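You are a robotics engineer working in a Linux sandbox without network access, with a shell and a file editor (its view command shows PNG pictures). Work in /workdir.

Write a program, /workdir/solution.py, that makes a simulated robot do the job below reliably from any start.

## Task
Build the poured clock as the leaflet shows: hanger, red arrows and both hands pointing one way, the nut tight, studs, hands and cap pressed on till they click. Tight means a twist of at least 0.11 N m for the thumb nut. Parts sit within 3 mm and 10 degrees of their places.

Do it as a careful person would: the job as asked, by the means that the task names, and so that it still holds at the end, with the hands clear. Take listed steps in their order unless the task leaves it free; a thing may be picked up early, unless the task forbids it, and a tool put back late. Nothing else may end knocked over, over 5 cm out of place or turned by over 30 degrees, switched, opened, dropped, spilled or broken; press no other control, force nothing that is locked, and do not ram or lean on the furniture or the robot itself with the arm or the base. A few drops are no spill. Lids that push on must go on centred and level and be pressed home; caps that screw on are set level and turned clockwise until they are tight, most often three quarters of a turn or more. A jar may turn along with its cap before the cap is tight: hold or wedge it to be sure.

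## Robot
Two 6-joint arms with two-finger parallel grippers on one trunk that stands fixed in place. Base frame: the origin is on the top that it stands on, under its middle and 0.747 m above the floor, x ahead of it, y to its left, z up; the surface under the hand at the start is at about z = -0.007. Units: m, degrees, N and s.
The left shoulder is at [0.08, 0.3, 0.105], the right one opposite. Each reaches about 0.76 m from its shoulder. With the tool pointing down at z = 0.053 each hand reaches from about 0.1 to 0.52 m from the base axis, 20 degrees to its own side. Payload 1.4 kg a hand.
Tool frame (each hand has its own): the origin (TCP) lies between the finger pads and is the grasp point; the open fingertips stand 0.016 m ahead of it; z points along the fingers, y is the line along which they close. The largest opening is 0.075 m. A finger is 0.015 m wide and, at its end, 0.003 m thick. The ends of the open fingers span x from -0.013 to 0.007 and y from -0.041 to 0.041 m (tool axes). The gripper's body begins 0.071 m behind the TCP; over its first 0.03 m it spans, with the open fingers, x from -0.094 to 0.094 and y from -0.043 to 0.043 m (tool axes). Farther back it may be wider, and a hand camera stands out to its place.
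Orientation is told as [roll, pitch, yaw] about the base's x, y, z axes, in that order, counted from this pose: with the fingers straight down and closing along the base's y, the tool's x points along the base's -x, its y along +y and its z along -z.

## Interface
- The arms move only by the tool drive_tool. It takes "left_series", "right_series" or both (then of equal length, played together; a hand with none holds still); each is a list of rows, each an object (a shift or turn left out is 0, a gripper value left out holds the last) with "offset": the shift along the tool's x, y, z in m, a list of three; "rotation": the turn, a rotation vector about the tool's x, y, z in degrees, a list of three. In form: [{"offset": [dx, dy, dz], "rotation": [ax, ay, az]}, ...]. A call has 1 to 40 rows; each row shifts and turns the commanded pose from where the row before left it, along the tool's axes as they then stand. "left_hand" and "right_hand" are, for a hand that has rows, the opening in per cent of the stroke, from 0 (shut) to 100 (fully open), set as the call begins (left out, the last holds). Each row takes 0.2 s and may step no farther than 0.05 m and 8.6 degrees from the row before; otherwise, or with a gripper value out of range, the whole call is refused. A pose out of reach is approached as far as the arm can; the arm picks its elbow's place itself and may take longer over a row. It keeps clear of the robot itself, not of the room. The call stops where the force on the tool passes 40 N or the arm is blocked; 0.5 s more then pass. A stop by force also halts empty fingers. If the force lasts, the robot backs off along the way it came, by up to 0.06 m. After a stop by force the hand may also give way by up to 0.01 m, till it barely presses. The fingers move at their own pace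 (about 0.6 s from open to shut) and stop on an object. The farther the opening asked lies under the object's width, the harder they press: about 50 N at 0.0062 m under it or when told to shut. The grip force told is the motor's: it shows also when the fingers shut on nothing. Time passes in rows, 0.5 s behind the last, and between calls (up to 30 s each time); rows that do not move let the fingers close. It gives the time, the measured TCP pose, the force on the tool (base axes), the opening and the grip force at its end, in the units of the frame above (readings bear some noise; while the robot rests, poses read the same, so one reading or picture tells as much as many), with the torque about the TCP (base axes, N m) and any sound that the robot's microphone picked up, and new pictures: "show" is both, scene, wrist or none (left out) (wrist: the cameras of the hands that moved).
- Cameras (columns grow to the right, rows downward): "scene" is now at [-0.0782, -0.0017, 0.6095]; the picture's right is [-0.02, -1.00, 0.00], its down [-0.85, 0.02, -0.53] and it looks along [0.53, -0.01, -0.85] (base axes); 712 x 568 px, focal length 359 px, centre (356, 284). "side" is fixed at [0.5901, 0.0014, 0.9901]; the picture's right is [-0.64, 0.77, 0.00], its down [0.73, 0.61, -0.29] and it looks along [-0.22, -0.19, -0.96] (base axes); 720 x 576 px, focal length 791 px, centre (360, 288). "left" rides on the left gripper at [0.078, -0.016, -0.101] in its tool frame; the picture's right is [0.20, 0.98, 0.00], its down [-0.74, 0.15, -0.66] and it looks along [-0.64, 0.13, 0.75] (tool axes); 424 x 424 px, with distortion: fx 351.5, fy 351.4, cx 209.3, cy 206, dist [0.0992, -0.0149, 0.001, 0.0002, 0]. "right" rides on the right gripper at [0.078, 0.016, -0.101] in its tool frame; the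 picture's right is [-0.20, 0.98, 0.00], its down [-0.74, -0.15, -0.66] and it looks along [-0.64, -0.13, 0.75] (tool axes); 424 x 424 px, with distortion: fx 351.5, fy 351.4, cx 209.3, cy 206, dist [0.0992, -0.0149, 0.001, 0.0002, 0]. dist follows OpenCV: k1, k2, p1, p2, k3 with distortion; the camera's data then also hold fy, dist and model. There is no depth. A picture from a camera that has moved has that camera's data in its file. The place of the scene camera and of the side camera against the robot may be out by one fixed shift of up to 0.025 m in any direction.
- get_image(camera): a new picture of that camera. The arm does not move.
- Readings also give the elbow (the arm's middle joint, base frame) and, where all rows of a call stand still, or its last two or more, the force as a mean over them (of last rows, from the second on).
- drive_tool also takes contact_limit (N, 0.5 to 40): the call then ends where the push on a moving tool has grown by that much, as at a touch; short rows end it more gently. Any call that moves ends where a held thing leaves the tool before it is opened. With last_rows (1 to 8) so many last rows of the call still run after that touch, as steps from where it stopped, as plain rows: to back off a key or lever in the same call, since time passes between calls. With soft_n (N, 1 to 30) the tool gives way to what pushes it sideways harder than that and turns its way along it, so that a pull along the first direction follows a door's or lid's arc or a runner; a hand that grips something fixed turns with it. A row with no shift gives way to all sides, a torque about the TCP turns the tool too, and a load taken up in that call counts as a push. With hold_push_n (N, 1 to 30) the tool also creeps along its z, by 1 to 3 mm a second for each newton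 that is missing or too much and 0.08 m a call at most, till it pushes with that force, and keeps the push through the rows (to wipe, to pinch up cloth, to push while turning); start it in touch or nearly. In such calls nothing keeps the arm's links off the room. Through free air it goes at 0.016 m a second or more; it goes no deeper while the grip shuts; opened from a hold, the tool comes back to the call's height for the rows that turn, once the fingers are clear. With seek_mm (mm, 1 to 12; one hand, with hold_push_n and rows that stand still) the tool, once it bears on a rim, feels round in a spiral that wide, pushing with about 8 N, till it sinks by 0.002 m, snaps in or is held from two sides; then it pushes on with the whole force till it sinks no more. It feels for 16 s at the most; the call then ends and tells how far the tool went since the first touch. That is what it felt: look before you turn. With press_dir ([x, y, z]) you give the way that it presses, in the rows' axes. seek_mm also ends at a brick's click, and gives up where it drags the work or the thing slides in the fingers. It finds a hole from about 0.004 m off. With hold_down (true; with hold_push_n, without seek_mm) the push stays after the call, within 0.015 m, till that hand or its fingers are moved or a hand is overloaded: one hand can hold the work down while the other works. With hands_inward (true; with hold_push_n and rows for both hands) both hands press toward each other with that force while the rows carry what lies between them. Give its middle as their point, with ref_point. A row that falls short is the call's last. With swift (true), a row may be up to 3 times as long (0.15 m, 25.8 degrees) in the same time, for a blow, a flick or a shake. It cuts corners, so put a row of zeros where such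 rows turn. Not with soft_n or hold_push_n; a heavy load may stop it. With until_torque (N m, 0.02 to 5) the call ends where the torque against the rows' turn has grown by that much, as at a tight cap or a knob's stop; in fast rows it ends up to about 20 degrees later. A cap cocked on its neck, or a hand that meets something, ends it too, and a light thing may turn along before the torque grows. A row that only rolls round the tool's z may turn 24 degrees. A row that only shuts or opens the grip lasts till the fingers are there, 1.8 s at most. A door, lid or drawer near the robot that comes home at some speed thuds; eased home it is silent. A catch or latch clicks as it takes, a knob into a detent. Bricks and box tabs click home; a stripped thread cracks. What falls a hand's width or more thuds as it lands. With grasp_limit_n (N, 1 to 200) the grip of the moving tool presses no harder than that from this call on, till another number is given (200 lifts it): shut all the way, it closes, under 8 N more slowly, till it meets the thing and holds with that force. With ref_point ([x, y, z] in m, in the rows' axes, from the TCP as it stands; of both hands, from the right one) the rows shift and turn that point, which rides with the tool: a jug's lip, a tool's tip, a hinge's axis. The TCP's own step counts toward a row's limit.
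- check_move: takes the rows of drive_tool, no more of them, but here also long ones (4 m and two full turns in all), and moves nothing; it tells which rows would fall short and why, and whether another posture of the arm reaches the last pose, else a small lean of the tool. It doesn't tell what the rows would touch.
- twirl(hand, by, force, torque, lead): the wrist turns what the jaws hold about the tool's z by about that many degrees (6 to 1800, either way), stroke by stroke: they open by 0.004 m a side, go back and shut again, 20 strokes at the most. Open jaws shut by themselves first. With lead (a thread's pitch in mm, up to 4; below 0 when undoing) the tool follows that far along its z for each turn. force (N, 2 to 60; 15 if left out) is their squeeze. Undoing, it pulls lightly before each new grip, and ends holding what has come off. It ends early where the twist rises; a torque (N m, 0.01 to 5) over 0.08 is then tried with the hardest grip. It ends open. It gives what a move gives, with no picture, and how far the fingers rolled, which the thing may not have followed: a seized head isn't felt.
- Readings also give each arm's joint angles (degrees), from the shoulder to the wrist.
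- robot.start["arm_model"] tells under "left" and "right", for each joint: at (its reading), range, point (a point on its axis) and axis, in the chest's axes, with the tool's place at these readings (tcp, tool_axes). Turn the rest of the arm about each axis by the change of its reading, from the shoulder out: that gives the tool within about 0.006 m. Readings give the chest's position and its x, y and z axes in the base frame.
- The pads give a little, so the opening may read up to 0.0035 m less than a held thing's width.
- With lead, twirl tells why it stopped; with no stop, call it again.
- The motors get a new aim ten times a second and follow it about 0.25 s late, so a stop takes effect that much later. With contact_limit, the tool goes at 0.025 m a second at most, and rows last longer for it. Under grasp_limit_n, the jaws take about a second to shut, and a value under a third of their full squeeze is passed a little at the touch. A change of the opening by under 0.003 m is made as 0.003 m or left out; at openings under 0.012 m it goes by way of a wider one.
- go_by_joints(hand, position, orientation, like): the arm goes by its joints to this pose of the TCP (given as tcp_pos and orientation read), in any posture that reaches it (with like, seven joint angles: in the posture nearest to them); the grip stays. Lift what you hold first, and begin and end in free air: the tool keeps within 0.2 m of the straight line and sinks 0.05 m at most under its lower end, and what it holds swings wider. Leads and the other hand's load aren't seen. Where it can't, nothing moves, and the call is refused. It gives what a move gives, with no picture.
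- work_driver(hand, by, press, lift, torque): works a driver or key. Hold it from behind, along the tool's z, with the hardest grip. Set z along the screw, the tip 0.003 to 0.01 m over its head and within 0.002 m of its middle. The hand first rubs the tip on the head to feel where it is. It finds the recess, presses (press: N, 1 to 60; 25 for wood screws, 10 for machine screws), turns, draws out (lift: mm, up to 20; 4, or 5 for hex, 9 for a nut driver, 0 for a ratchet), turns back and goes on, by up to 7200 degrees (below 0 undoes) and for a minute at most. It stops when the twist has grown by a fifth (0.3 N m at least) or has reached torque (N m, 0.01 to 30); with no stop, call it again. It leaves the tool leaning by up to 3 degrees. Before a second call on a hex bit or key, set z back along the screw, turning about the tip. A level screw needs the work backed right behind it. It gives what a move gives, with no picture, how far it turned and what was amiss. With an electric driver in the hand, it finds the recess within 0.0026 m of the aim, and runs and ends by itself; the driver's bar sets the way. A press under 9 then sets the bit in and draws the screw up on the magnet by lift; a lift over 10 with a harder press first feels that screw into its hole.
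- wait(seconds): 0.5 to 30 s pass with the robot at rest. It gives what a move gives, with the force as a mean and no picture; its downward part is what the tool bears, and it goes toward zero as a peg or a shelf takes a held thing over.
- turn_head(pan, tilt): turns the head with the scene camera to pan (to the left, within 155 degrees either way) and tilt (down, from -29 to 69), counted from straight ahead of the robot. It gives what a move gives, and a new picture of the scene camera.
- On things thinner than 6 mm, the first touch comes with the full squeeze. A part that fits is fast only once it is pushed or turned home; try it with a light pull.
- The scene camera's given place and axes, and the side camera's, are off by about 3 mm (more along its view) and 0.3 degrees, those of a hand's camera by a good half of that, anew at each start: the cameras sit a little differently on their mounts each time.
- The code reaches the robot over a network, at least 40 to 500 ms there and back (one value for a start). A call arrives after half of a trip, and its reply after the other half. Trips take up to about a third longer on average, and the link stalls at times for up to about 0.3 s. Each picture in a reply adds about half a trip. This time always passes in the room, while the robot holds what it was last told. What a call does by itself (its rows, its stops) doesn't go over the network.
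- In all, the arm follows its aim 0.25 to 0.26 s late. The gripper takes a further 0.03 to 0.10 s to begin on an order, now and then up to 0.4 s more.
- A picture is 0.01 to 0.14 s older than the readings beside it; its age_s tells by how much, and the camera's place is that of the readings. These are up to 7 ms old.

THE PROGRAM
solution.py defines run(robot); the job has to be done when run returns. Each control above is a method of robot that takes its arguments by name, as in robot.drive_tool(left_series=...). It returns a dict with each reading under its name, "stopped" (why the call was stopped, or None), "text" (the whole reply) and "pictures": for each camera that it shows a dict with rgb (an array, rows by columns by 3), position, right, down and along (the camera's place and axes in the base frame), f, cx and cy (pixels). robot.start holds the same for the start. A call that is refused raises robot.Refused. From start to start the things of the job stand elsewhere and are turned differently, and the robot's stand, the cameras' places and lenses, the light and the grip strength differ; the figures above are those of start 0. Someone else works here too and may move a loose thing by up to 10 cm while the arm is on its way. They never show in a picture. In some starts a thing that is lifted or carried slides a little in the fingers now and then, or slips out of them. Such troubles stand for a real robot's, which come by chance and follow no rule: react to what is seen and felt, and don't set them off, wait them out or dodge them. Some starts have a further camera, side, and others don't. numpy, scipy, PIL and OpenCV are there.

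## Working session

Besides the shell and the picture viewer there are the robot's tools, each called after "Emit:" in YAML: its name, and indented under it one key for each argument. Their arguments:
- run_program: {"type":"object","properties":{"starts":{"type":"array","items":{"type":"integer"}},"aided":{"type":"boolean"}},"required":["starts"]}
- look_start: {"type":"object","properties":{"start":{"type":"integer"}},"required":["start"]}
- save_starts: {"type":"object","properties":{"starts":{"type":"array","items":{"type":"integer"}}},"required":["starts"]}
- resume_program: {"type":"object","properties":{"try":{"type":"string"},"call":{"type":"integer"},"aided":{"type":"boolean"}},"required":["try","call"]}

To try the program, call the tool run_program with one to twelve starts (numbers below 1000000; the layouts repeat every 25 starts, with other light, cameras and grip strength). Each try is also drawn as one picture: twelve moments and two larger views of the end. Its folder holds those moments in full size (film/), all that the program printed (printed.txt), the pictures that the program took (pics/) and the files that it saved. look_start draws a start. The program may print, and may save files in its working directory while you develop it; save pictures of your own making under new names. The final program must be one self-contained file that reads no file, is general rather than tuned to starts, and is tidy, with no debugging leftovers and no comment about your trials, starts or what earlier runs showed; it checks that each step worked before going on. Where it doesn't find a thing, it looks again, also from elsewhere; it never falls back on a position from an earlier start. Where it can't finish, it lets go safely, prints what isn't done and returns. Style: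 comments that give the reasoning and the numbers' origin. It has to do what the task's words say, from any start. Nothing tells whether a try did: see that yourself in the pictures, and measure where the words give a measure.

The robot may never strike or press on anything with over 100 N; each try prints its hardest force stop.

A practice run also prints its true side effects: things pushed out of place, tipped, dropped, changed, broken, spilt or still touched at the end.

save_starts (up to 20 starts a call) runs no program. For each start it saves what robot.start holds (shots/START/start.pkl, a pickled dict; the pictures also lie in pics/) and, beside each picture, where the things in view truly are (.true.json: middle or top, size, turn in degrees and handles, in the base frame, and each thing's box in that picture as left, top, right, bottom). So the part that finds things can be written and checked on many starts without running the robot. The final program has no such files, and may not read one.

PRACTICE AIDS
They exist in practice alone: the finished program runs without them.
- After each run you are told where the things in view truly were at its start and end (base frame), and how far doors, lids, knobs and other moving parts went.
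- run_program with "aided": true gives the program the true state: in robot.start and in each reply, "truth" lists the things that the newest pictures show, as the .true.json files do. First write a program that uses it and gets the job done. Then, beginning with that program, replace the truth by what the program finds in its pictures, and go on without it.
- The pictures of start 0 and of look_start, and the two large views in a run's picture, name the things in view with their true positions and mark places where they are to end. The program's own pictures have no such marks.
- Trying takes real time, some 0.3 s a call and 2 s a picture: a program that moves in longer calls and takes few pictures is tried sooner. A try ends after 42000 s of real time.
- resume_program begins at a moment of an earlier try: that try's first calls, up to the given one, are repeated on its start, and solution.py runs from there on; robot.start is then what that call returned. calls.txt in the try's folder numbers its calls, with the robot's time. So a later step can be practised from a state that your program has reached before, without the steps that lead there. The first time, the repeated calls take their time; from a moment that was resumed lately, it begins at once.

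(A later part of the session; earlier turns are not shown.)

```bash
cd /workdir; cat src/d_vision.py src/e_arm.py
```

```text
# ------------------------------------------------------------------ pictures

def ramp(value, zero, one):
    return np.clip((value - zero) / (one - zero), 0, 1)


def chroma(rgb):
    """Log ratios red/green and blue/green, which shade hardly changes, and log brightness."""
    level = cv2.GaussianBlur(rgb.astype(np.float32), (0, 0), 0.7) + 6
    red, green, blue = np.moveaxis(np.log(level), -1, 0)
    return np.dstack([red - green, blue - green, np.log(level.mean(2))])


def table_colour(rgb):
    """The green top is the reference that takes out a camera's colour cast. A cast trades
    red for blue, so the sum of both ratios still tells green from grey."""
    pixels = chroma(rgb)[::3, ::3].reshape(-1, 3)
    red, blue, light = pixels.T
    green = (abs(red + blue + 0.29) < 0.13) & (abs(red - blue) < 0.55) & (light > 4.2)
    return np.median(pixels[green], 0) if green.mean() > 0.06 else None


class Picture:
    def __init__(self, data, camera, reference):
        self.rgb, self.camera = data["rgb"], camera
        self.size = np.array(self.rgb.shape[1::-1])
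        self.focal = np.array([data["f"], data.get("fy", data["f"])])
        self.centre = np.array([data["cx"], data["cy"]])
        self.lens = np.array(data.get("dist", np.zeros(5)), float)
        self.clear = np.ones(self.rgb.shape[:2], np.uint8)      # 0 where the robot is in the way
        # The square root evens out the grain; colour counts half as much again as brightness.
        root = np.sqrt(self.rgb.astype(np.float32) + 4)
        self.tone = 1.5 * root - 0.5 * root.mean(2, keepdims=True)
        self.layers = {0: np.dstack([*self.classes(reference), *self.edge_field()])}

    def classes(self, reference):
        """Membership of each colour class; the limits lie midway between the kit's colours."""
        red, blue, light = np.moveaxis(chroma(self.rgb) - np.float32(reference), -1, 0)
        neutral = np.hypot(red - 0.12, blue - 0.15)
        return [ramp(np.hypot(red, blue), 0.12, 0.06),
                ramp(neutral, 0.11, 0.05) * ramp(light, -0.55, -0.25),
                ramp(neutral, 0.2, 0.12) * ramp(light, -0.25, -0.55),
                ramp(np.hypot(red - 0.13, blue - 0.07), 0.12, 0.06) * ramp(light, -0.45, -0.1),
                ramp(red - blue, 0.35, 0.5) * ramp(red, 0.8, 0.6) * ramp(blue, -0.65, -0.45),
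                ramp(-blue - 0.5 * red, 0.15, 0.3) * ramp(red, 0.75, 0.6),
                ramp(red, 0.5, 0.8) * ramp(blue, -0.35, -0.15) * ramp(red - blue, 0.2, 0.45),
                ramp(np.maximum(blue - 0.05, -red), 0.18, 0.35)]

    def edge_field(self):
        """Thin edges as vectors of twice their angle: blurred, lines stay and texture cancels."""
        smooth = cv2.GaussianBlur(self.tone, (0, 0), 0.9)
        dx, dy = cv2.Sobel(smooth, -1, 1, 0) / 8, cv2.Sobel(smooth, -1, 0, 1) / 8
        cosine, sine = (dx * dx - dy * dy).sum(2), 2 * (dx * dy).sum(2)
        power = np.hypot(cosine, sine) + 1e-9
        strength = np.sqrt(power)
        weight = ramp(strength, 0.06, 0.25) * ramp(
            strength / cv2.dilate(strength, np.ones((3, 3))), 0.6, 1.0) / power
        return cosine * weight, sine * weight

    def project(self, points):
        """Pixels of points in camera axes; those behind it land far outside."""
        flat = points[..., :2] / np.maximum(points[..., 2:], 1e-3)
        r2 = np.minimum((flat ** 2).sum(-1, keepdims=True), 2)
        k1, k2, p1, p2, _ = self.lens
        skew = np.clip(2 * flat @ [[p2], [p1]], -0.1, 0.1)
        return (flat * (1 + k1 * r2 + k2 * r2 ** 2 + skew) + r2 * [p2, p1]) * self.focal + self.centre

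    def on_level(self, pixels, z):
        """Where the pixels' rays meet a level plane, in base axes."""
        flat = cv2.undistortPoints(((pixels - self.centre) / self.focal)[:, None], np.eye(3),
                                   self.lens)[:, 0]
        pose = self.camera.pose
        rays = np.c_[flat, np.ones(len(flat))] @ pose[:3, :3].T
        return pose[:3, 3] + rays * ((z - pose[2, 3]) / np.minimum(rays[:, 2:], -1e-3))

    def shows(self, pixels, masked=True):
        inside = ((pixels > 3) & (pixels < self.size - 4)).all(-1)
        if not masked:
            return inside
        cell = np.where(inside[..., None], pixels + 0.5, 0).astype(int)
        return inside & (self.clear[cell[..., 1], cell[..., 0]] > 0)

    def sample(self, pixels, layer, blur):
        """Values of the colour classes (0 to 7) or of the edge field (8, 9), blurred."""
        if blur not in self.layers:
            full = self.layers[0] * self.clear[..., None]
            small = full if blur < 3 else cv2.blur(full, (3, 3))[::2, ::2]
            self.layers[blur] = cv2.GaussianBlur(small, (0, 0), blur if blur < 3 else blur / 2)
        inside = self.shows(pixels, False)
        cell = np.where(inside[..., None], pixels / (1 if blur < 3 else 2) + 0.5, 0).astype(int)
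        return self.layers[blur][cell[..., 1], cell[..., 0], layer] * inside

    def along_edge(self, pixels, normals, blur):
        """How much edge there is at the pixels that runs across the normals."""
        nx, ny = normals.T
        return (self.sample(pixels, 8, blur) * (nx * nx - ny * ny)
                + self.sample(pixels, 9, blur) * 2 * nx * ny)

    def colour_match(self, poses, spots, blur):
        pixels = self.project(apply(poses, spots[:, :3]))
        return self.sample(pixels, spots[:, 3].astype(int), blur) @ spots[:, 4]

    def nearest_edges(self, pixels, normals, reach):
        """For each pixel the offset along its normal to a near, strong edge, and its strength."""
        steps = np.arange(-reach - 1.5, reach + 1.6, 0.5)
        line = pixels[:, None] + steps[:, None] * normals[:, None]
        tone = sum(cv2.remap(self.tone, np.float32(line + k * normals[:, None, ::-1] * [-1, 1]),
                             None, cv2.INTER_CUBIC, borderMode=cv2.BORDER_REPLICATE)
                   for k in (-1, 0, 1))
        slope = norm(tone[:, 3:-1] - tone[:, 1:-3] + (tone[:, 4:] - tone[:, :-4]) / 2, axis=2) / 6
        before, here, after, steps = slope[:, :-2], slope[:, 1:-1], slope[:, 2:], steps[3:-3]
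        peak = (here >= before) & (here > after) & (here > 0.2)
        merit = peak * np.minimum(here, 1.5) * np.exp(-0.5 * (steps / (0.6 * reach)) ** 2)
        best = np.arange(len(pixels)), merit.argmax(1)
        curve = np.minimum(before[best] - 2 * here[best] + after[best], -1e-6)
        offset = steps[best[1]] + peak[best] * 0.25 * (before[best] - after[best]) / curve
        return offset, np.minimum(here[best], 1) * peak[best]


def hidden(points, eye, things):
    """Which points (base axes) the things' solids hide from the eye."""
    out = np.zeros(len(points), bool)
    rays = points - eye
    rays /= norm(rays, axis=1, keepdims=True)
    for thing, pose in things.items():
        size = norm(thing.shape.corners, axis=1).max()
        near = np.flatnonzero(norm(np.cross(rays, pose[:3, 3] - eye), axis=1) < size)
        ends = apply(inv(pose), np.r_[points[near], [eye]])
        for planes, _ in thing.shape.solids if len(near) else []:
            height = ends @ planes[:, :3].T + planes[:, 3] + 0.15
            start, end = height[:-1], height[-1]
            cut = start / (start - end + 1e-9)
            enter = np.where(start > 0, np.where(end > 0, 9, cut), 0).max(1)
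            leave = np.where(end > 0, np.where(start > 0, -9, cut), 1).min(1)
            out[near] |= enter < leave
    return out


class Outline:
    """The edge points and colour spots of a thing that a picture should show."""

    def __init__(self, picture, thing, blockers, masked=True):
        self.picture, self.thing = picture, thing
        pose, eye = thing.pose, picture.camera.pose[:3, 3]
        edges = thing.shape.edges
        sight = apply(inv(pose), eye[None]) - edges[:, :3]
        left, right = (sight * edges[:, 6:9]).sum(1) > 0, (sight * edges[:, 9:12]).sum(1) > 0
        edges = edges[(left ^ right) | (left & (edges[:, 12] > 0))]
        pixels = picture.project(apply(thing.within(picture.camera), edges[:, :3]))
        # Points closer than 2.5 pixels would tell the same.
        keep = np.unique(np.floor(pixels / 2.5) @ [1, 1e4], return_index=True)[1]
        total = len(keep)
        keep = keep[picture.shows(pixels[keep], masked)]
        self.edges = edges[keep][~hidden(apply(pose, edges[keep, :3]), eye, blockers)]
        self.share = len(self.edges) / max(total, 1)
        spots = thing.shape.spots[:None if len(self.edges) else 0]
        self.spots = spots[~hidden(apply(pose, spots[:, :3]), eye, blockers)]

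    def trace(self, pose):
        """Pixels and normals of the edge points, and the pixels' slopes for the thing's twist."""
        points, project = self.edges[:, :3], self.picture.project
        pixels = project(apply(pose, points))
        along = project(apply(pose, points + 0.01 * self.edges[:, 3:6])) - pixels
        normals = along[:, ::-1] * [1, -1] / (norm(along, axis=1, keepdims=True) + 1e-12)
        slopes = (project(apply(pose @ twist(1e-5 * np.eye(6)), points)) - pixels) / 1e-5
        return pixels, normals, np.moveaxis(slopes, 0, -1)

    def colour_share(self):
        """How well the spots in view have their colours; a half if there are none."""
        pose = self.thing.within(self.picture.camera)
        spots = self.spots[self.picture.shows(self.picture.project(apply(pose, self.spots[:, :3])))]
        return ((self.picture.colour_match(pose, spots, 0) + 0.05)
                / (np.maximum(spots[:, 4], 0).sum() + 0.1))


def rough_fit(outline, riders, random, span):
    """Where the doubt spans several pixels, tries poses drawn from it against ever less
    blurred edges and colours, within some span (mm and degrees). What rides on the thing
    helps. Gives the change of the mean."""
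    picture, thing = outline.picture, outline.thing
    pose, slopes = thing.seen_from(picture.camera)
    cov = slopes @ thing.belief.cov @ slopes.T + np.diag(doubt(0.01, 0.01, 0.01, 0.01) ** 2)
    root = np.linalg.cholesky(inv(inv(cov) + np.diag(doubt(span, 99, 99, span) ** -2)))
    flow = outline.trace(pose)[2].reshape(-1, 6) @ root / np.sqrt(len(outline.edges))
    _, sizes, modes = np.linalg.svd(flow, full_matrices=False)
    if sizes[0] < 1.2:
        return 0
    modes = modes @ root.T
    points, normals, spots = [], [], []
    parts = [outline] + [rider for rider in riders if len(rider.edges)]
    for part in parts:
        local = part.thing.within(thing)
        points.append(apply(local, part.edges[:, :3]))
        normals.append(part.trace(pose @ local)[1])
        spots.append(np.c_[apply(local, part.spots[:, :3]), part.spots[:, 3:]])
    points, normals, spots = (np.concatenate(a) for a in (points, normals, spots))
    some = random.permutation(len(points))[:160]
    count = int(np.clip(40 * np.prod(np.hypot(1, sizes / 6)), 300, 2500))
    draws = random.normal(0, 1.3, (count, 6))
    draws[0] = 0
    for blur in (7, 4, 4, 2, 2, 1)[0 if sizes[0] > 12 else 2 if sizes[0] > 4 else 3:]:
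        poses = pose @ twist(draws @ modes)
        pixels = picture.project(apply(poses, points[some]))
        merit = (picture.along_edge(pixels, normals[some], blur).mean(1) * (1 + 1.2 * blur)
                 + picture.colour_match(poses, spots, blur) / (1 + len(parts))
                 - 0.004 * (draws ** 2).sum(1))
        best = draws[np.argsort(-merit)[:count // 30]]
        nudge = random.normal(0, 1, (count // 2, 6)) / np.hypot(1.5, sizes / (0.5 * blur))
        draws = np.r_[best, np.resize(best, nudge.shape) + nudge]
    return thing.belief.cov @ slopes.T @ inv(cov) @ (best[0] @ modes)


def fine_fit(outline, prior):
    """Pulls the outline onto the picture's edges, as an iterated Kalman update from the mean
    prior. Gives the share of the points that then lie on an edge."""
    picture, thing, belief = outline.picture, outline.thing, outline.thing.belief
    for reach in (4, 3, 2, 1.5):
        pose, slopes = thing.seen_from(picture.camera)
        pixels, normals, flow = outline.trace(pose)
        offsets, strength = picture.nearest_edges(pixels, normals, reach)
        found = pixels + offsets[:, None] * normals
        strength = strength * (picture.along_edge(found, normals, 0) >= 0)
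        rows = np.einsum("nk,nkj->nj", normals, flow)
        misses = offsets + rows @ slopes @ (belief.mean - prior)
        # Blur makes a thing look 0.3 pixels bigger or smaller; that is not taken for distance.
        swell = ((pixels - pixels.mean(0)) * normals).sum(1)
        swell *= 0.3 / (swell.std() + abs(swell.mean()) + 1e-6)
        left = offsets
        for _ in range(3):
            # Edges are found within 0.4 pixels, but only some 60 of them err independently.
            weights = strength / (1 + (left / (0.25 * reach)) ** 2) / (1 + len(rows) / 60) / 0.16
            system = np.c_[swell, rows, misses] * np.sqrt(weights)[:, None]
            small = np.linalg.qr(np.r_[system, np.eye(1, 8), np.zeros((7, 8))], mode="r")[1:7, 1:]
            change = belief.gain(small[:, :6] @ slopes) @ small[:, 6]
            left = misses - rows @ slopes @ change
        belief.mean = prior + change
    belief.mean = prior
    belief.update(small[:, :6] @ slopes, small[:, 6])
    return np.mean((abs(left) < 0.8) & (strength > 0))
# ------------------------------------------------------------------ one arm

# Rough mass (kg) and centre of links 2 to 6; they only give the pattern of the joints' sag.
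MASSES = [(1.4, (0, 0, 132)), (1.0, (-30, 0, 122)), (0.45, (-40, 0, 37)), (0.4, (0, 0, 0)),
          (0.7, (5, 0, 75))]
# How far a joint may be from its reading: a fixed offset, sag per N m, two terms that vary
# with its angle, and play, which is new after each move.
JOINT_DOUBT = DEG * np.array([[2.5] * 6, [0, 0.15, 0.5, 0.7, 0.7, 0.7], [0.6] * 6, [0.6] * 6])
PLAY = DEG * np.array([0.18, 0.12, 0.15, 0.18, 0.15, 0.15])
# Friction leaves each joint this far short of its command, so commands lead by as much. The
# lead builds up over the joint's first travel. Both were measured with small steps.
FRICTION = DEG * np.array([0.18, 0.28, 0.27, 0.20, 0.15, 0.20])
FRICTION_TRAVEL = DEG * np.array([0.17, 0.05, 0.05, 0.07, 0.05, 0.07])
MOST_TRIM = doubt(7, 7, 2, 2)           # more than friction explains; it would press with 4 N
# Sections of a finger: z, far x, inner and outer y from its pad. The near x is always 7.
FINGER = np.array([[14.5, -4, 0, 3], [-13, -28, 0.8, 7.5], [-45, -58, 3, 21], [-72, -84, 8, 27]])


def finger_points(opening):
    points = []
    for z in (14.5, 10, 5, -1, -8, -16, -25, -35, -45):
        far, inner, outer = (np.interp(-z, -FINGER[:, 0], FINGER[:, k]) for k in (1, 2, 3))
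        ys = np.outer([-1, 1], opening / 2 + np.array([inner, outer])).ravel()
        points.append(at_height(grid(np.linspace(far, 7, 3 if z > 0 else 5), ys), z))
    return np.concatenate(points)


def body_points(opening):
    """The gripper behind its fingers: racks that slide out with them, motor and camera."""
    half = max(43, opening / 2 + 28)
    return np.r_[at_height(grid(np.linspace(-72, 7, 5), (-opening / 2 - 25, opening / 2 + 25)), -60),
                 at_height(grid(np.linspace(-93, 6, 6), np.linspace(-half, half, 5)), -71),
                 at_height(grid((-93, -44, 6), (-half, half)), -88),
                 np.concatenate([at_height(circle(62, -44, 0, 8), z) for z in (-115, -150, -195)]),
                 np.array(list(itertools.product((64, 82, 100), (-32, 0, 32), (-124, -90)))),
                 at_height(grid((10, 30, 50), (-10, 10)), -95)]


def arm_points(side, joints):
    """Points round the wrist's motors and the forearm, in base axes."""
    links = link_poses(side, joints)
    wrist = np.array(list(itertools.product((-105, -35, 35), (-40, 40), (-35, 40, 105))))
    forearm = np.array(list(itertools.product((-85, -30), (-30, 30), (60, 140, 220))))
    return np.concatenate([apply(links[3], wrist), apply(links[2], forearm)], -2)


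class Arm:
    """Drives one arm by true poses, and is the frame of its tool."""

    def __init__(self, robot, belief, name):
        self.robot, self.belief, self.name = robot, belief, name
        self.side = side = 1 if name == "left" else -1
        self.terms = belief.add(JOINT_DOUBT.ravel()).reshape(JOINT_DOUBT.shape)
        self.play = belief.add(PLAY)
        self.foot = belief.add([3, 3, 2])
        mount = shift(78, -16 * side, -101)
        mount[:3, :3] = Rotation.from_matrix(np.transpose([
            [0.203 * side, 0.979, 0], [-0.739, 0.153 * side, -0.656],
            [-0.6426, 0.133 * side, 0.7545]])).as_matrix()
        self.camera = Frame(belief, self, mount @ shift(z=-1.1), doubt(1, 2.1, 0.16, 0.16))
        self.held = None
        self.joints = np.zeros(6)
        self.read(robot.start)
        self.restart()

    def restart(self):
        """After a stop, or a call that steers itself, the robot's command is where the arm is."""
        self.command, self.aim = self.reading, self.joints
        self.slack = self.trim = np.zeros(6)

    def read(self, reply):
        self.reading = shift(*np.multiply(reply[self.name + "_tcp_pos"], 1000))
        self.reading[:3, :3] = Rotation.from_euler(
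            "xyz", reply[self.name + "_orientation"], degrees=True).as_matrix() @ DOWN[:3, :3]
        self.opening = 1000 * reply[self.name + "_opening"]
        joints = joints_for(self.side, self.reading)
        kept = np.exp(-abs(joints - self.joints) / (0.6 * DEG) - 0.05)
        self.belief.fade(self.play, kept, PLAY * np.sqrt(1 - kept ** 2))
        self.joints, self.pattern, self.known = joints, self.patterns(joints), {}

    def patterns(self, joints):
        """What the terms of JOINT_DOUBT are multiplied by in a posture."""
        links = link_poses(self.side, joints)
        torque, mass, moment = np.zeros(joints.shape), 0, 0
        for k in range(5, 0, -1):
            mass += MASSES[k - 1][0]
            moment = moment + MASSES[k - 1][0] * (links[k] @ [*MASSES[k - 1][1], 1])[..., :3]
            lever = (moment - mass * links[k][..., :3, 3]) / 1000
            torque[..., k] = (np.cross(lever, [0, 0, -9.81]) * links[k][..., :3, LINKS[k][1]]).sum(-1)
        swing = joints - DEG * np.array([0, 20, 90, 60, 0, 0])      # from a usual posture
        return np.stack([np.ones(joints.shape), torque, np.sin(swing), 1 - np.cos(swing)], -2)

    def state(self):
        mean = self.belief.mean
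        joints = self.joints + (self.pattern * mean[self.terms]).sum(0) + mean[self.play]
        key = len(mean), *joints, *mean[self.foot]
            links = shift(*mean[self.foot]) @ link_poses(self.side, joints)
            axes = np.array([link[:3, axis] for link, (_, axis) in zip(links, LINKS)])
            screws = np.c_[np.cross(links[:6, :3, 3], axes), axes].T
            slopes = np.zeros((6, len(mean)))
            slopes[:, self.terms] = screws[:, None] * self.pattern
            slopes[:, self.play] = screws
            slopes[:3, self.foot] = np.eye(3)
            self.known = {key: (links[6], slopes)}
        return tuple(part.copy() for part in self.known[key])

    @property
    def pose(self):
        return self.state()[0]

    def joints_at(self, tool):
        """The joint readings at which the tool truly has this pose."""
        true = joints = joints_for(self.side, shift(*-self.belief.mean[self.foot]) @ tool)
        for _ in range(2):
            joints = true - (self.patterns(joints) * self.belief.mean[self.terms]).sum(-2)
        return joints

    def tool_at(self, joints):
        joints = joints + (self.patterns(joints) * self.belief.mean[self.terms]).sum(-2)
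        return shift(*self.belief.mean[self.foot]) @ link_poses(self.side, joints)[6]

    def drive(self, postures, opening=None, **options):
        """Moves through the joint readings, one to a row. The robot's command carries over
        from call to call, so it is kept here too."""
        if not np.isfinite(postures).all():
            raise Trouble(f"a pose is out of the {self.name} arm's reach")
        if opening is not None:
            options[self.name + "_hand"] = float(np.clip(100 * opening / STROKE, 0, 100))
        for first in range(0, len(postures), 40):
            rows = []
            for aim in np.clip(postures[first:first + 40], *RANGES):
                self.slack = np.clip(self.slack + (aim - self.aim) / FRICTION_TRAVEL, -1, 1)
                command = link_poses(self.side, np.clip(aim + FRICTION * self.slack, *RANGES))[6]
                step = untwist(inv(self.command) @ command)
                self.aim, self.command = aim, command
                rows.append({"offset": (step[:3] / 1000).tolist(),
                             "rotation": (step[3:] / DEG).tolist()})
            reply = self.robot.drive_tool(**{self.name + "_series": rows}, **options)
            self.read(reply)
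            log_move(self, len(rows), options, reply)  #dev
            if reply["stopped"]:
                self.restart()
                break
        return reply

    def follow(self, poses, free=True, **options):
        """Moves through true poses. If the tool is free, what it is off its aim is partly sag
        and partly chance, and most of it is trimmed away; else it is a push, and is not."""
        if free:
            error = untwist(inv(self.pose) @ self.tool_at(self.aim))
            self.trim = np.clip(0.3 * self.trim + 0.7 * error, -MOST_TRIM, MOST_TRIM)
        return self.drive(self.joints_at(np.array([*poses, poses[-1]]) @ twist(self.trim)), **options)

    def steered(self, rows, **options):
        reply = self.robot.drive_tool(**{self.name + "_series": rows}, **options)
        self.read(reply)
        log_move(self, len(rows), options, reply)  #dev
        self.restart()
        return reply

    def move(self, goal, step=12.0, **options):
        return self.follow(between(self.pose, goal, step), **options)

    def set_opening(self, opening, rows=3, **options):
        return self.drive([self.aim] * rows, opening, **options)


def between(start, end, step=20.0, turn_step=7 * DEG):
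    """Poses along the straight way from one pose to another, without the first."""
    way = end[:3, 3] - start[:3, 3]
    swing = untwist(inv(start) @ end) * [0, 0, 0, 1, 1, 1]
    count = int(np.ceil(max(norm(way) / step, norm(swing) / turn_step, 1e-9)))
    return np.array([shift(*way * k / count) @ start @ twist(swing * k / count)
                     for k in range(1, count + 1)])
```

```bash
cd /workdir; cat src/f_world.py src/g_motion.py
```

```text
# ------------------------------------------------------------------ the table and what is on it

class World:
    """Keeps track of the things by the cameras."""

    def __init__(self, robot):
        self.robot = robot
        self.belief = belief = Belief()
        self.random = np.random.default_rng(0)
        self.arms = [Arm(robot, belief, name) for name in ("left", "right")]
        self.table = Frame(belief, None, shift(z=-5), doubt(z=4))
        # The head camera is out by one shift of up to 25 mm, and sits loosely on its mount.
        self.head = Frame(belief, Frame(belief, None, np.eye(4), doubt(10, 10)), np.eye(4),
                          doubt(2, 4, 0.25, 0.25))
        self.things = []
        self.reference = {}

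    def new(self, name):
        self.things.append(Thing(self.belief, name, SHAPES[name]))
        return self.things[-1]

    def placed(self):
        return {thing: thing.pose for thing in self.things
                if thing.rests_on(self.table) or isinstance(thing.parent, Arm)}

    def picture(self, arm=None, data=None):
        """A picture of an arm's camera or of the head's, with the robot masked out."""
        name = arm.name if arm else "scene"
        data = data or self.robot.get_image(camera=name)["pictures"][name]
        seen = self.reference.setdefault(name, [])
        if (colour := table_colour(data["rgb"])) is not None:
            seen.append(colour)
        reference = np.median(seen, 0) if seen else np.array([-0.08, -0.18, 4.8])
        if arm:
            picture = Picture(data, arm.camera, reference)
            picture.clear[345:] = 0             # the gripper's body fills these rows
            hulls = [apply(inv(arm.camera.within(arm)), np.array(
                [(x, side * (arm.opening / 2 + y), z) for z, far, inner, outer in FINGER
                 for x in (far - 1, 8) for y in (inner - 1, outer + 1)])) for side in (-1, 1)]
        else:
            head = copy.copy(self.head)         # shares the unknowns, keeps this picture's pose
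            head.local = shift(*np.multiply(data["position"], 1000))
            head.local[:3, :3] = Rotation.from_matrix(np.transpose(
                [data["right"], data["down"], data["along"]])).as_matrix()
            picture = Picture(data, head, reference)
            hulls = [apply(inv(head.pose), hull) for each in self.arms
                     for hull in self.arm_hulls(each)]
        for hull in hulls:
            pixels = np.clip(picture.project(hull), -3000, 3000).round().astype(np.int32)
            cv2.fillConvexPoly(picture.clear, cv2.convexHull(pixels), 0)
        return picture

    @staticmethod
    def arm_hulls(arm):
        links = link_poses(arm.side, joints_for(arm.side, arm.pose))
        half = max(43, arm.opening / 2 + 28)
        boxes = [(0, (-35, 50), (-40, 40), (-90, 30)), (1, (-30, 30), (-35, 35), (0, 295)),
                 (2, (-85, -30), (-30, 30), (-10, 260)), (3, (-100, 35), (-38, 38), (-30, 105)),
                 (6, (-75, -13), (-31, 31), (-195, -85)), (6, (-90, 7), (-half, half), (-88, -50))]
        return [apply(links[k], np.array(list(itertools.product(*spans)))) for k, *spans in boxes]

    def fit(self, picture, thing, span=99):
        """Fits one thing near where it is believed to be. Gives how well it fits, or 0 if it
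        is not seen there; the belief changes only with a good fit."""
        belief, masked = self.belief, not isinstance(thing.parent, Arm)
        mean, cov, blockers = belief.mean, belief.cov, self.placed()
        outline = Outline(picture, thing, blockers, masked)
        if len(outline.edges) < 16:
            return 0
        riders = (Outline(picture, other, blockers) for other in blockers if other.rests_on(thing))
        change = rough_fit(outline, riders, self.random, span)
        if np.any(change):
            belief.mean = mean + change
            outline = Outline(picture, thing, self.placed(), masked)
        merit = 0
        if len(outline.edges) >= 16:
            share = fine_fit(outline, mean)
            colour = outline.colour_share()
            # Clutter puts an edge under a third of the points by chance, and under more of few.
            if share + 0.3 * min(colour, 0.6) > 0.65 + 1.3 / np.sqrt(len(outline.edges)):
                merit = share + colour
            log_fit(picture, outline, share, colour, merit, mean, cov)  #dev
        if not merit:
            belief.mean, belief.cov = mean, cov
        return merit

    def observe(self, picture):
        """Fits everything in the picture, the biggest first. Gives the things it saw."""
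        log_picture(self, picture)  #dev
        blockers = self.placed()
        sizes = {thing: len(Outline(picture, thing, blockers,
                                    not isinstance(thing.parent, Arm)).edges)
                 for thing in blockers if thing.name != "leaflet"}
        return {thing for thing in sorted(sizes, key=sizes.get, reverse=True)
                if sizes[thing] >= 16 and self.fit(picture, thing)}

    def spots_of(self, thing):
        """The colour spots of a thing and, with less weight, of what lies on it."""
        return np.concatenate([
            np.c_[apply(part.within(thing), part.shape.spots[:, :3]),
                  part.shape.spots[:, 3:] * [1, 1 if part is thing else 0.25]]
            for part in self.things if part is thing or part.rests_on(thing)])

    def guesses(self, picture, thing, z):
        """Upright poses at the height z whose colours suit the picture, the best first."""
        spots = self.spots_of(thing)
        size = norm(thing.shape.corners[:, :2], axis=1).max()
        view = inv(picture.camera.pose)
        scale = picture.focal[0] / (picture.camera.pose[2, 3] - z) / 1.3      # pixels a mm
        stride = int(np.clip(size * scale / 5, 2, 16))
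        blur = 1 if stride < 3 else 2 if stride < 8 else 4
        places = picture.on_level(grid(*(np.arange(4, n - 4, stride) for n in picture.size)), z)
        places = twist(np.pad(places[norm(places, axis=1) < 1100], [(0, 0), (0, 3)]))
        turns = turn(Z, np.arange(0, 360, 5) * DEG)
        merit = np.max([picture.colour_match(view @ places @ each, spots, blur)
                        for each in turns[::9]], 0)
        poses = places[np.argsort(-merit)[:60]] @ turns[:, None]
        for step in (0.12, 0.05, 0.02, 0):          # each turn finds its own best place
            merit = picture.colour_match(view @ poses, spots, blur if step > 0.03 else 1)
            best = poses[np.arange(len(turns)), merit.argmax(1)]
            nudges = grid(range(-2, 3), range(-2, 3)) * step * min(size, 100)
            poses = twist(np.pad(nudges, [(0, 0), (0, 4)])) @ best[:, None]
        merit = merit.max(1)
        peaks = np.flatnonzero(merit >= np.max([np.roll(merit, k) for k in range(-4, 5)], 0))
        return [best[k] for k in peaks[np.argsort(-merit[peaks])][:4] if merit[k] > 0.25]

    def try_poses(self, picture, thing, choices):
        """Keeps the (parent, local pose, doubt) that fits the picture best, if any does."""
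        before = thing.parent, thing.local, self.belief.mean, self.belief.cov
        best, result = 0, before
        for choice in choices:
            self.belief.mean, self.belief.cov = before[2:]
            thing.put(*choice)
            if merit := self.fit(picture, thing, 5):
                merit += picture.colour_match(thing.within(picture.camera), self.spots_of(thing), 0)
            if merit > best:
                best, result = merit, (*choice[:2], self.belief.mean, self.belief.cov)
        thing.parent, thing.local, self.belief.mean, self.belief.cov = result
        return best

    def find(self, picture, thing):
        """Looks all over the picture for a thing that stands on the table or on the puck."""
        log_picture(self, picture)  #dev
        floor = self.table.pose
        z = floor[2, 3] + (35.2 if thing.name == "dial" else 0)
        sigmas = doubt(40, 2, 1, 15) if thing.name == "leaflet" else doubt(40, 0.1, 0.1, 15)
        return self.try_poses(picture, thing, [(self.table, inv(floor) @ pose, sigmas)
                                               for pose in self.guesses(picture, thing, z)])

    def read_arrow(self, picture, thing):
        """Outlines repeat as a thing turns; a close picture of its red arrow settles its turn."""
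        arrow = thing.shape.spots[thing.shape.spots[:, 3] == RED]
        angles = np.arange(0, 360, 3 if thing.name == "dial" else 90) * DEG
        merit = picture.colour_match(thing.within(picture.camera) @ turn(Z, angles), arrow, 1)
        if merit.max() < 0.4 * arrow[:, 4].sum():
            return False
        if merit[0] < 0.8 * merit.max():
            thing.hand_over(thing.parent, turn(Z, angles[merit.argmax()]))
            thing.loosen(doubt(0.5, 0, 0, 3))
            return bool(self.fit(picture, thing))
        return True
# ------------------------------------------------------------------ moving about

PARKED = DEG * np.array([0, -20, 62, 86, 0, 0])     # high over its own foot, out of the head's view


class Relief:
    """Height maps of the obstacles, grown by three margins: the least for the fingers, the
    least for the rest of the arm, and a comfortable one."""

    MARGINS = (1.2, 6, 16)
    ORIGIN, CELL, SIZE = np.array([-350, -950]), 2.0, np.array([700, 950])

    def __init__(self, floor):
        self.heights = np.stack([np.full(self.SIZE, floor + margin, np.float32)
                                 for margin in (-1, 4, 12)])

    def add(self, shape, pose, extra=0.0):
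        for planes, corners in shape.solids:
            cells = (apply(pose, corners)[:, :2] - self.ORIGIN) / self.CELL
            planes = np.float32(planes @ inv(pose))
            slope = np.where(abs(planes[:, 2]) < 1e-5, 1e-5, planes[:, 2])
            for heights, margin in zip(self.heights, np.add(self.MARGINS, extra)):
                pad = margin / self.CELL + 2
                low = np.clip(cells.min(0) - pad, 0, self.SIZE).astype(int)
                high = np.clip(cells.max(0) + pad, 0, self.SIZE).astype(int)
                xs, ys = (np.float32(np.arange(low[k], high[k]) * self.CELL + self.ORIGIN[k])
                          for k in (X, Y))
                level = (float(margin) - planes[:, 3] - xs[:, None, None] * planes[:, 0]
                         - ys[:, None] * planes[:, 1]) / slope
                top, bottom = level[..., slope > 0].min(2), level[..., slope < 0].max(2)
                window = heights[low[0]:high[0], low[1]:high[1]]
                np.maximum(window, top, out=window, where=top > bottom)

    def height(self, points, margin):
        cells = np.clip(np.nan_to_num(points[..., :2] - self.ORIGIN) / self.CELL + 0.5,
                        0, self.SIZE - 1).astype(int)
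        return self.heights[margin, cells[..., 0], cells[..., 1]]

    def touches(self, points, margin):
        return (points[..., 2] < self.height(points, margin)).any(-1)

    def crowding(self, arm, tools, opening, load=None):
        """For tool poses: 0 with room to spare, 1 or 2 with little, 10 or more with none."""
        fingers = finger_points(opening)
        fingers = apply(tools, fingers if load is None else np.r_[fingers, load])
        rest = np.concatenate([apply(tools, body_points(opening)),
                               arm_points(arm.side, joints_for(arm.side, tools))], -2)
        return (10 * self.touches(fingers, 0) + self.touches(fingers, 1)
                + 10 * self.touches(rest, 1) + self.touches(rest, 2))


def leaning(yaw, lean):
    """Tool axes with the fingers leaning from straight down toward the direction yaw. With a
    lean above 0 the camera is on the low side."""
    return turn(Z, yaw) @ turn(Y, -np.asarray(lean)) @ DOWN


def raised(pose, height):
    return shift(z=height) @ pose


class Mover(World):
    """Brings the arms from place to place without touching anything."""

    def __init__(self, robot):
        super().__init__(robot)
        self.beyond_walls = np.zeros(Relief.SIZE, bool)
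        self.last = None                # the newest picture of a hand camera

    def relief(self, arm=None, without=()):
        relief = Relief(self.table.pose[2, 3])
        for thing, pose in self.placed().items():
            if thing not in without and thing.rests_on(self.table):
                relief.add(thing.shape, pose, 6 * (thing.name == "leaflet"))
        if arm:
            # The head's pole, both arms' feet and their plates, and the other arm over its foot.
            robot = Shape(99)
            own, other = (60, arm.side * ARM_Y), (45, -arm.side * ARM_Y)
            for outline, top in ((circle(130, corners=8), 25), (box(-110, 32, -32, 32), 700),
                                 (circle(100, *own, 8), 150), (circle(150, *other, 8), 700),
                                 (box(10, 110, 190, 410), 8), (box(10, 110, -410, -190), 8)):
                robot.solid(np.r_[at_height(outline, -20), at_height(outline, top)])
            relief.add(robot, np.eye(4))
            relief.heights[:, self.beyond_walls] = 2000
        return relief

    def note_walls(self, pictures):
        """Walls stand right at the table's far edges, so the arms keep over the green top."""
        points = [apply(thing.pose, thing.shape.corners) for thing in self.placed()]
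        for picture in pictures:
            green = cv2.morphologyEx(np.uint8(picture.layers[0][..., TABLE] > 0.6) & picture.clear,
                                     cv2.MORPH_OPEN, np.ones((7, 7)))
            _, labels, stats, _ = cv2.connectedComponentsWithStats(green)
            green = (green > 0) & (stats[labels, cv2.CC_STAT_AREA] > 1500)
            points.append(picture.on_level(np.argwhere(green)[::3, ::-1], self.table.pose[2, 3]))
        points = np.concatenate(points)[:, :2]
        sides = ConvexHull(points[norm(points, axis=1) < 1500]).equations
        xs, ys = (np.arange(Relief.SIZE[k]) * Relief.CELL + Relief.ORIGIN[k] for k in (X, Y))
        self.beyond_walls = np.zeros(Relief.SIZE, bool)
        for nx, ny, offset in sides[sides[:, 0] > -0.8]:        # the robot's own side is open
            self.beyond_walls |= nx * xs[:, None] + ny * ys + offset > -12

    def route(self, arm, goal, opening):
        """Joint postures to the goal, by the lowest arch that is clear."""
        relief, best = self.relief(arm), None
        load = apply(arm.held.within(arm), arm.held.shape.corners) if arm.held else None
        for arch, wrist in itertools.product((0, 0.12, 0.25, 0.45, 0.7, 1), (0, 1)):
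            share = arch * np.array([0, 1, 1, wrist, wrist, 0])
            knots = [arm.aim, *(end + share * (PARKED - end) for end in (arm.aim, goal)), goal]
            way = np.concatenate([np.linspace(a, b, 80) for a, b in zip(knots, knots[1:])])
            tools = arm.tool_at(way)
            # Rows may be 50 mm and 8.6 degrees long; count the way in a little less than that.
            swing = Rotation.from_matrix(np.swapaxes(tools[:-1, :3, :3], 1, 2) @ tools[1:, :3, :3])
            rows = np.r_[0, np.cumsum(np.maximum(norm(np.diff(tools[:, :3, 3], axis=0), axis=1) / 36,
                                                 swing.magnitude() / (7 * DEG)) + 1e-9)]
            crowding = relief.crowding(arm, tools[1::2], opening, load) @ np.diff(rows)[::2]
            if best is None or crowding + 0.05 * rows[-1] < best[0]:
                best = crowding + 0.05 * rows[-1], crowding, way, rows
            if crowding < 0.1:
                break
        _, crowding, way, rows = best
        log(f"  route arch {arch} crowding {crowding:.1f} rows {rows[-1]:.1f}") if crowding > 0.1 else 0  #dev
        if crowding > 12:
            raise Trouble(f"there is no clear way for the {arm.name} arm")
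        steps = np.linspace(0, rows[-1], int(rows[-1]) + 2)[1:]
        return np.transpose([np.interp(steps, rows, angles) for angles in way.T])

    def park(self, arm):
        if abs(arm.aim - PARKED).max() > 2 * DEG:
            arm.drive(self.route(arm, PARKED, arm.opening))

    def travel(self, arm, tool, opening=None):
        """Only one arm is out over the table at a time."""
        for other in self.arms:
            if other is not arm:
                self.park(other)
        goal = arm.joints_at(tool)
        if joint_room(goal) < -DEG:
            raise Trouble(f"a pose is out of the {arm.name} arm's reach")
        way = self.route(arm, goal, max(arm.opening, opening or 0))
        arm.trim = np.zeros(6)
        if stopped := arm.drive([*way, goal], opening)["stopped"]:
            raise Trouble(f"the {arm.name} arm was stopped: {stopped}")

    def look(self, arm):
        self.last = self.picture(arm)
        return self.observe(self.last)

    def viewpoint(self, arm, point, distance, slant, roll=0.0):
        """Cost and pose of the tool that shows the point above the gap between the fingers,
        seen at about that slant from straight above, with the wrist rolled about so far."""
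        sight = (arm.camera.local @ [0, -0.25 * distance, 0.97 * distance, 1])[:3]
        yaws, leans = grid(np.arange(0, 360, 10), np.arange(-25, 56, 8)).T * DEG
        tools = shift(*point) @ leaning(yaws, leans) @ shift(*-sight)
        joints = arm.joints_at(tools)
        fine = joint_room(joints) > 2 * DEG
        if not fine.any():
            return np.inf, None
        tools, joints = tools[fine], joints[fine]
        # The arm may not be calibrated yet, so it must also be clear 20 mm lower down.
        crowding = self.relief(arm).crowding(arm, raised(tools, -20), STROKE)
        cost = (np.where(crowding >= 10, np.inf, 0.3 * crowding) + 0.5 * abs(joints[:, 4])
                + 2 * abs(leans[fine] + 27 * DEG - slant * DEG) + 0.5 * abs(joints[:, 5] - roll * DEG))
        return cost.min(), tools[cost.argmin()]

    def view(self, point, distance, slant=35, roll=0.0, arms=None):
        """Looks at a point with the hand camera that gets there best. Gives what it saw."""
        for farther in (0, 60, 150, 260):
            offers = [(*self.viewpoint(arm, point, distance + farther, slant, roll), arm)
                      for arm in arms or self.arms]
            cost, tool, arm = min(offers, key=lambda offer: offer[0] + 0.4 * (
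                abs(offer[2].aim - PARKED).max() < 2 * DEG))
            if cost < np.inf:
                self.travel(arm, tool, STROKE)
                return self.look(arm)
        raise Trouble("no hand camera can be brought to look there")
```

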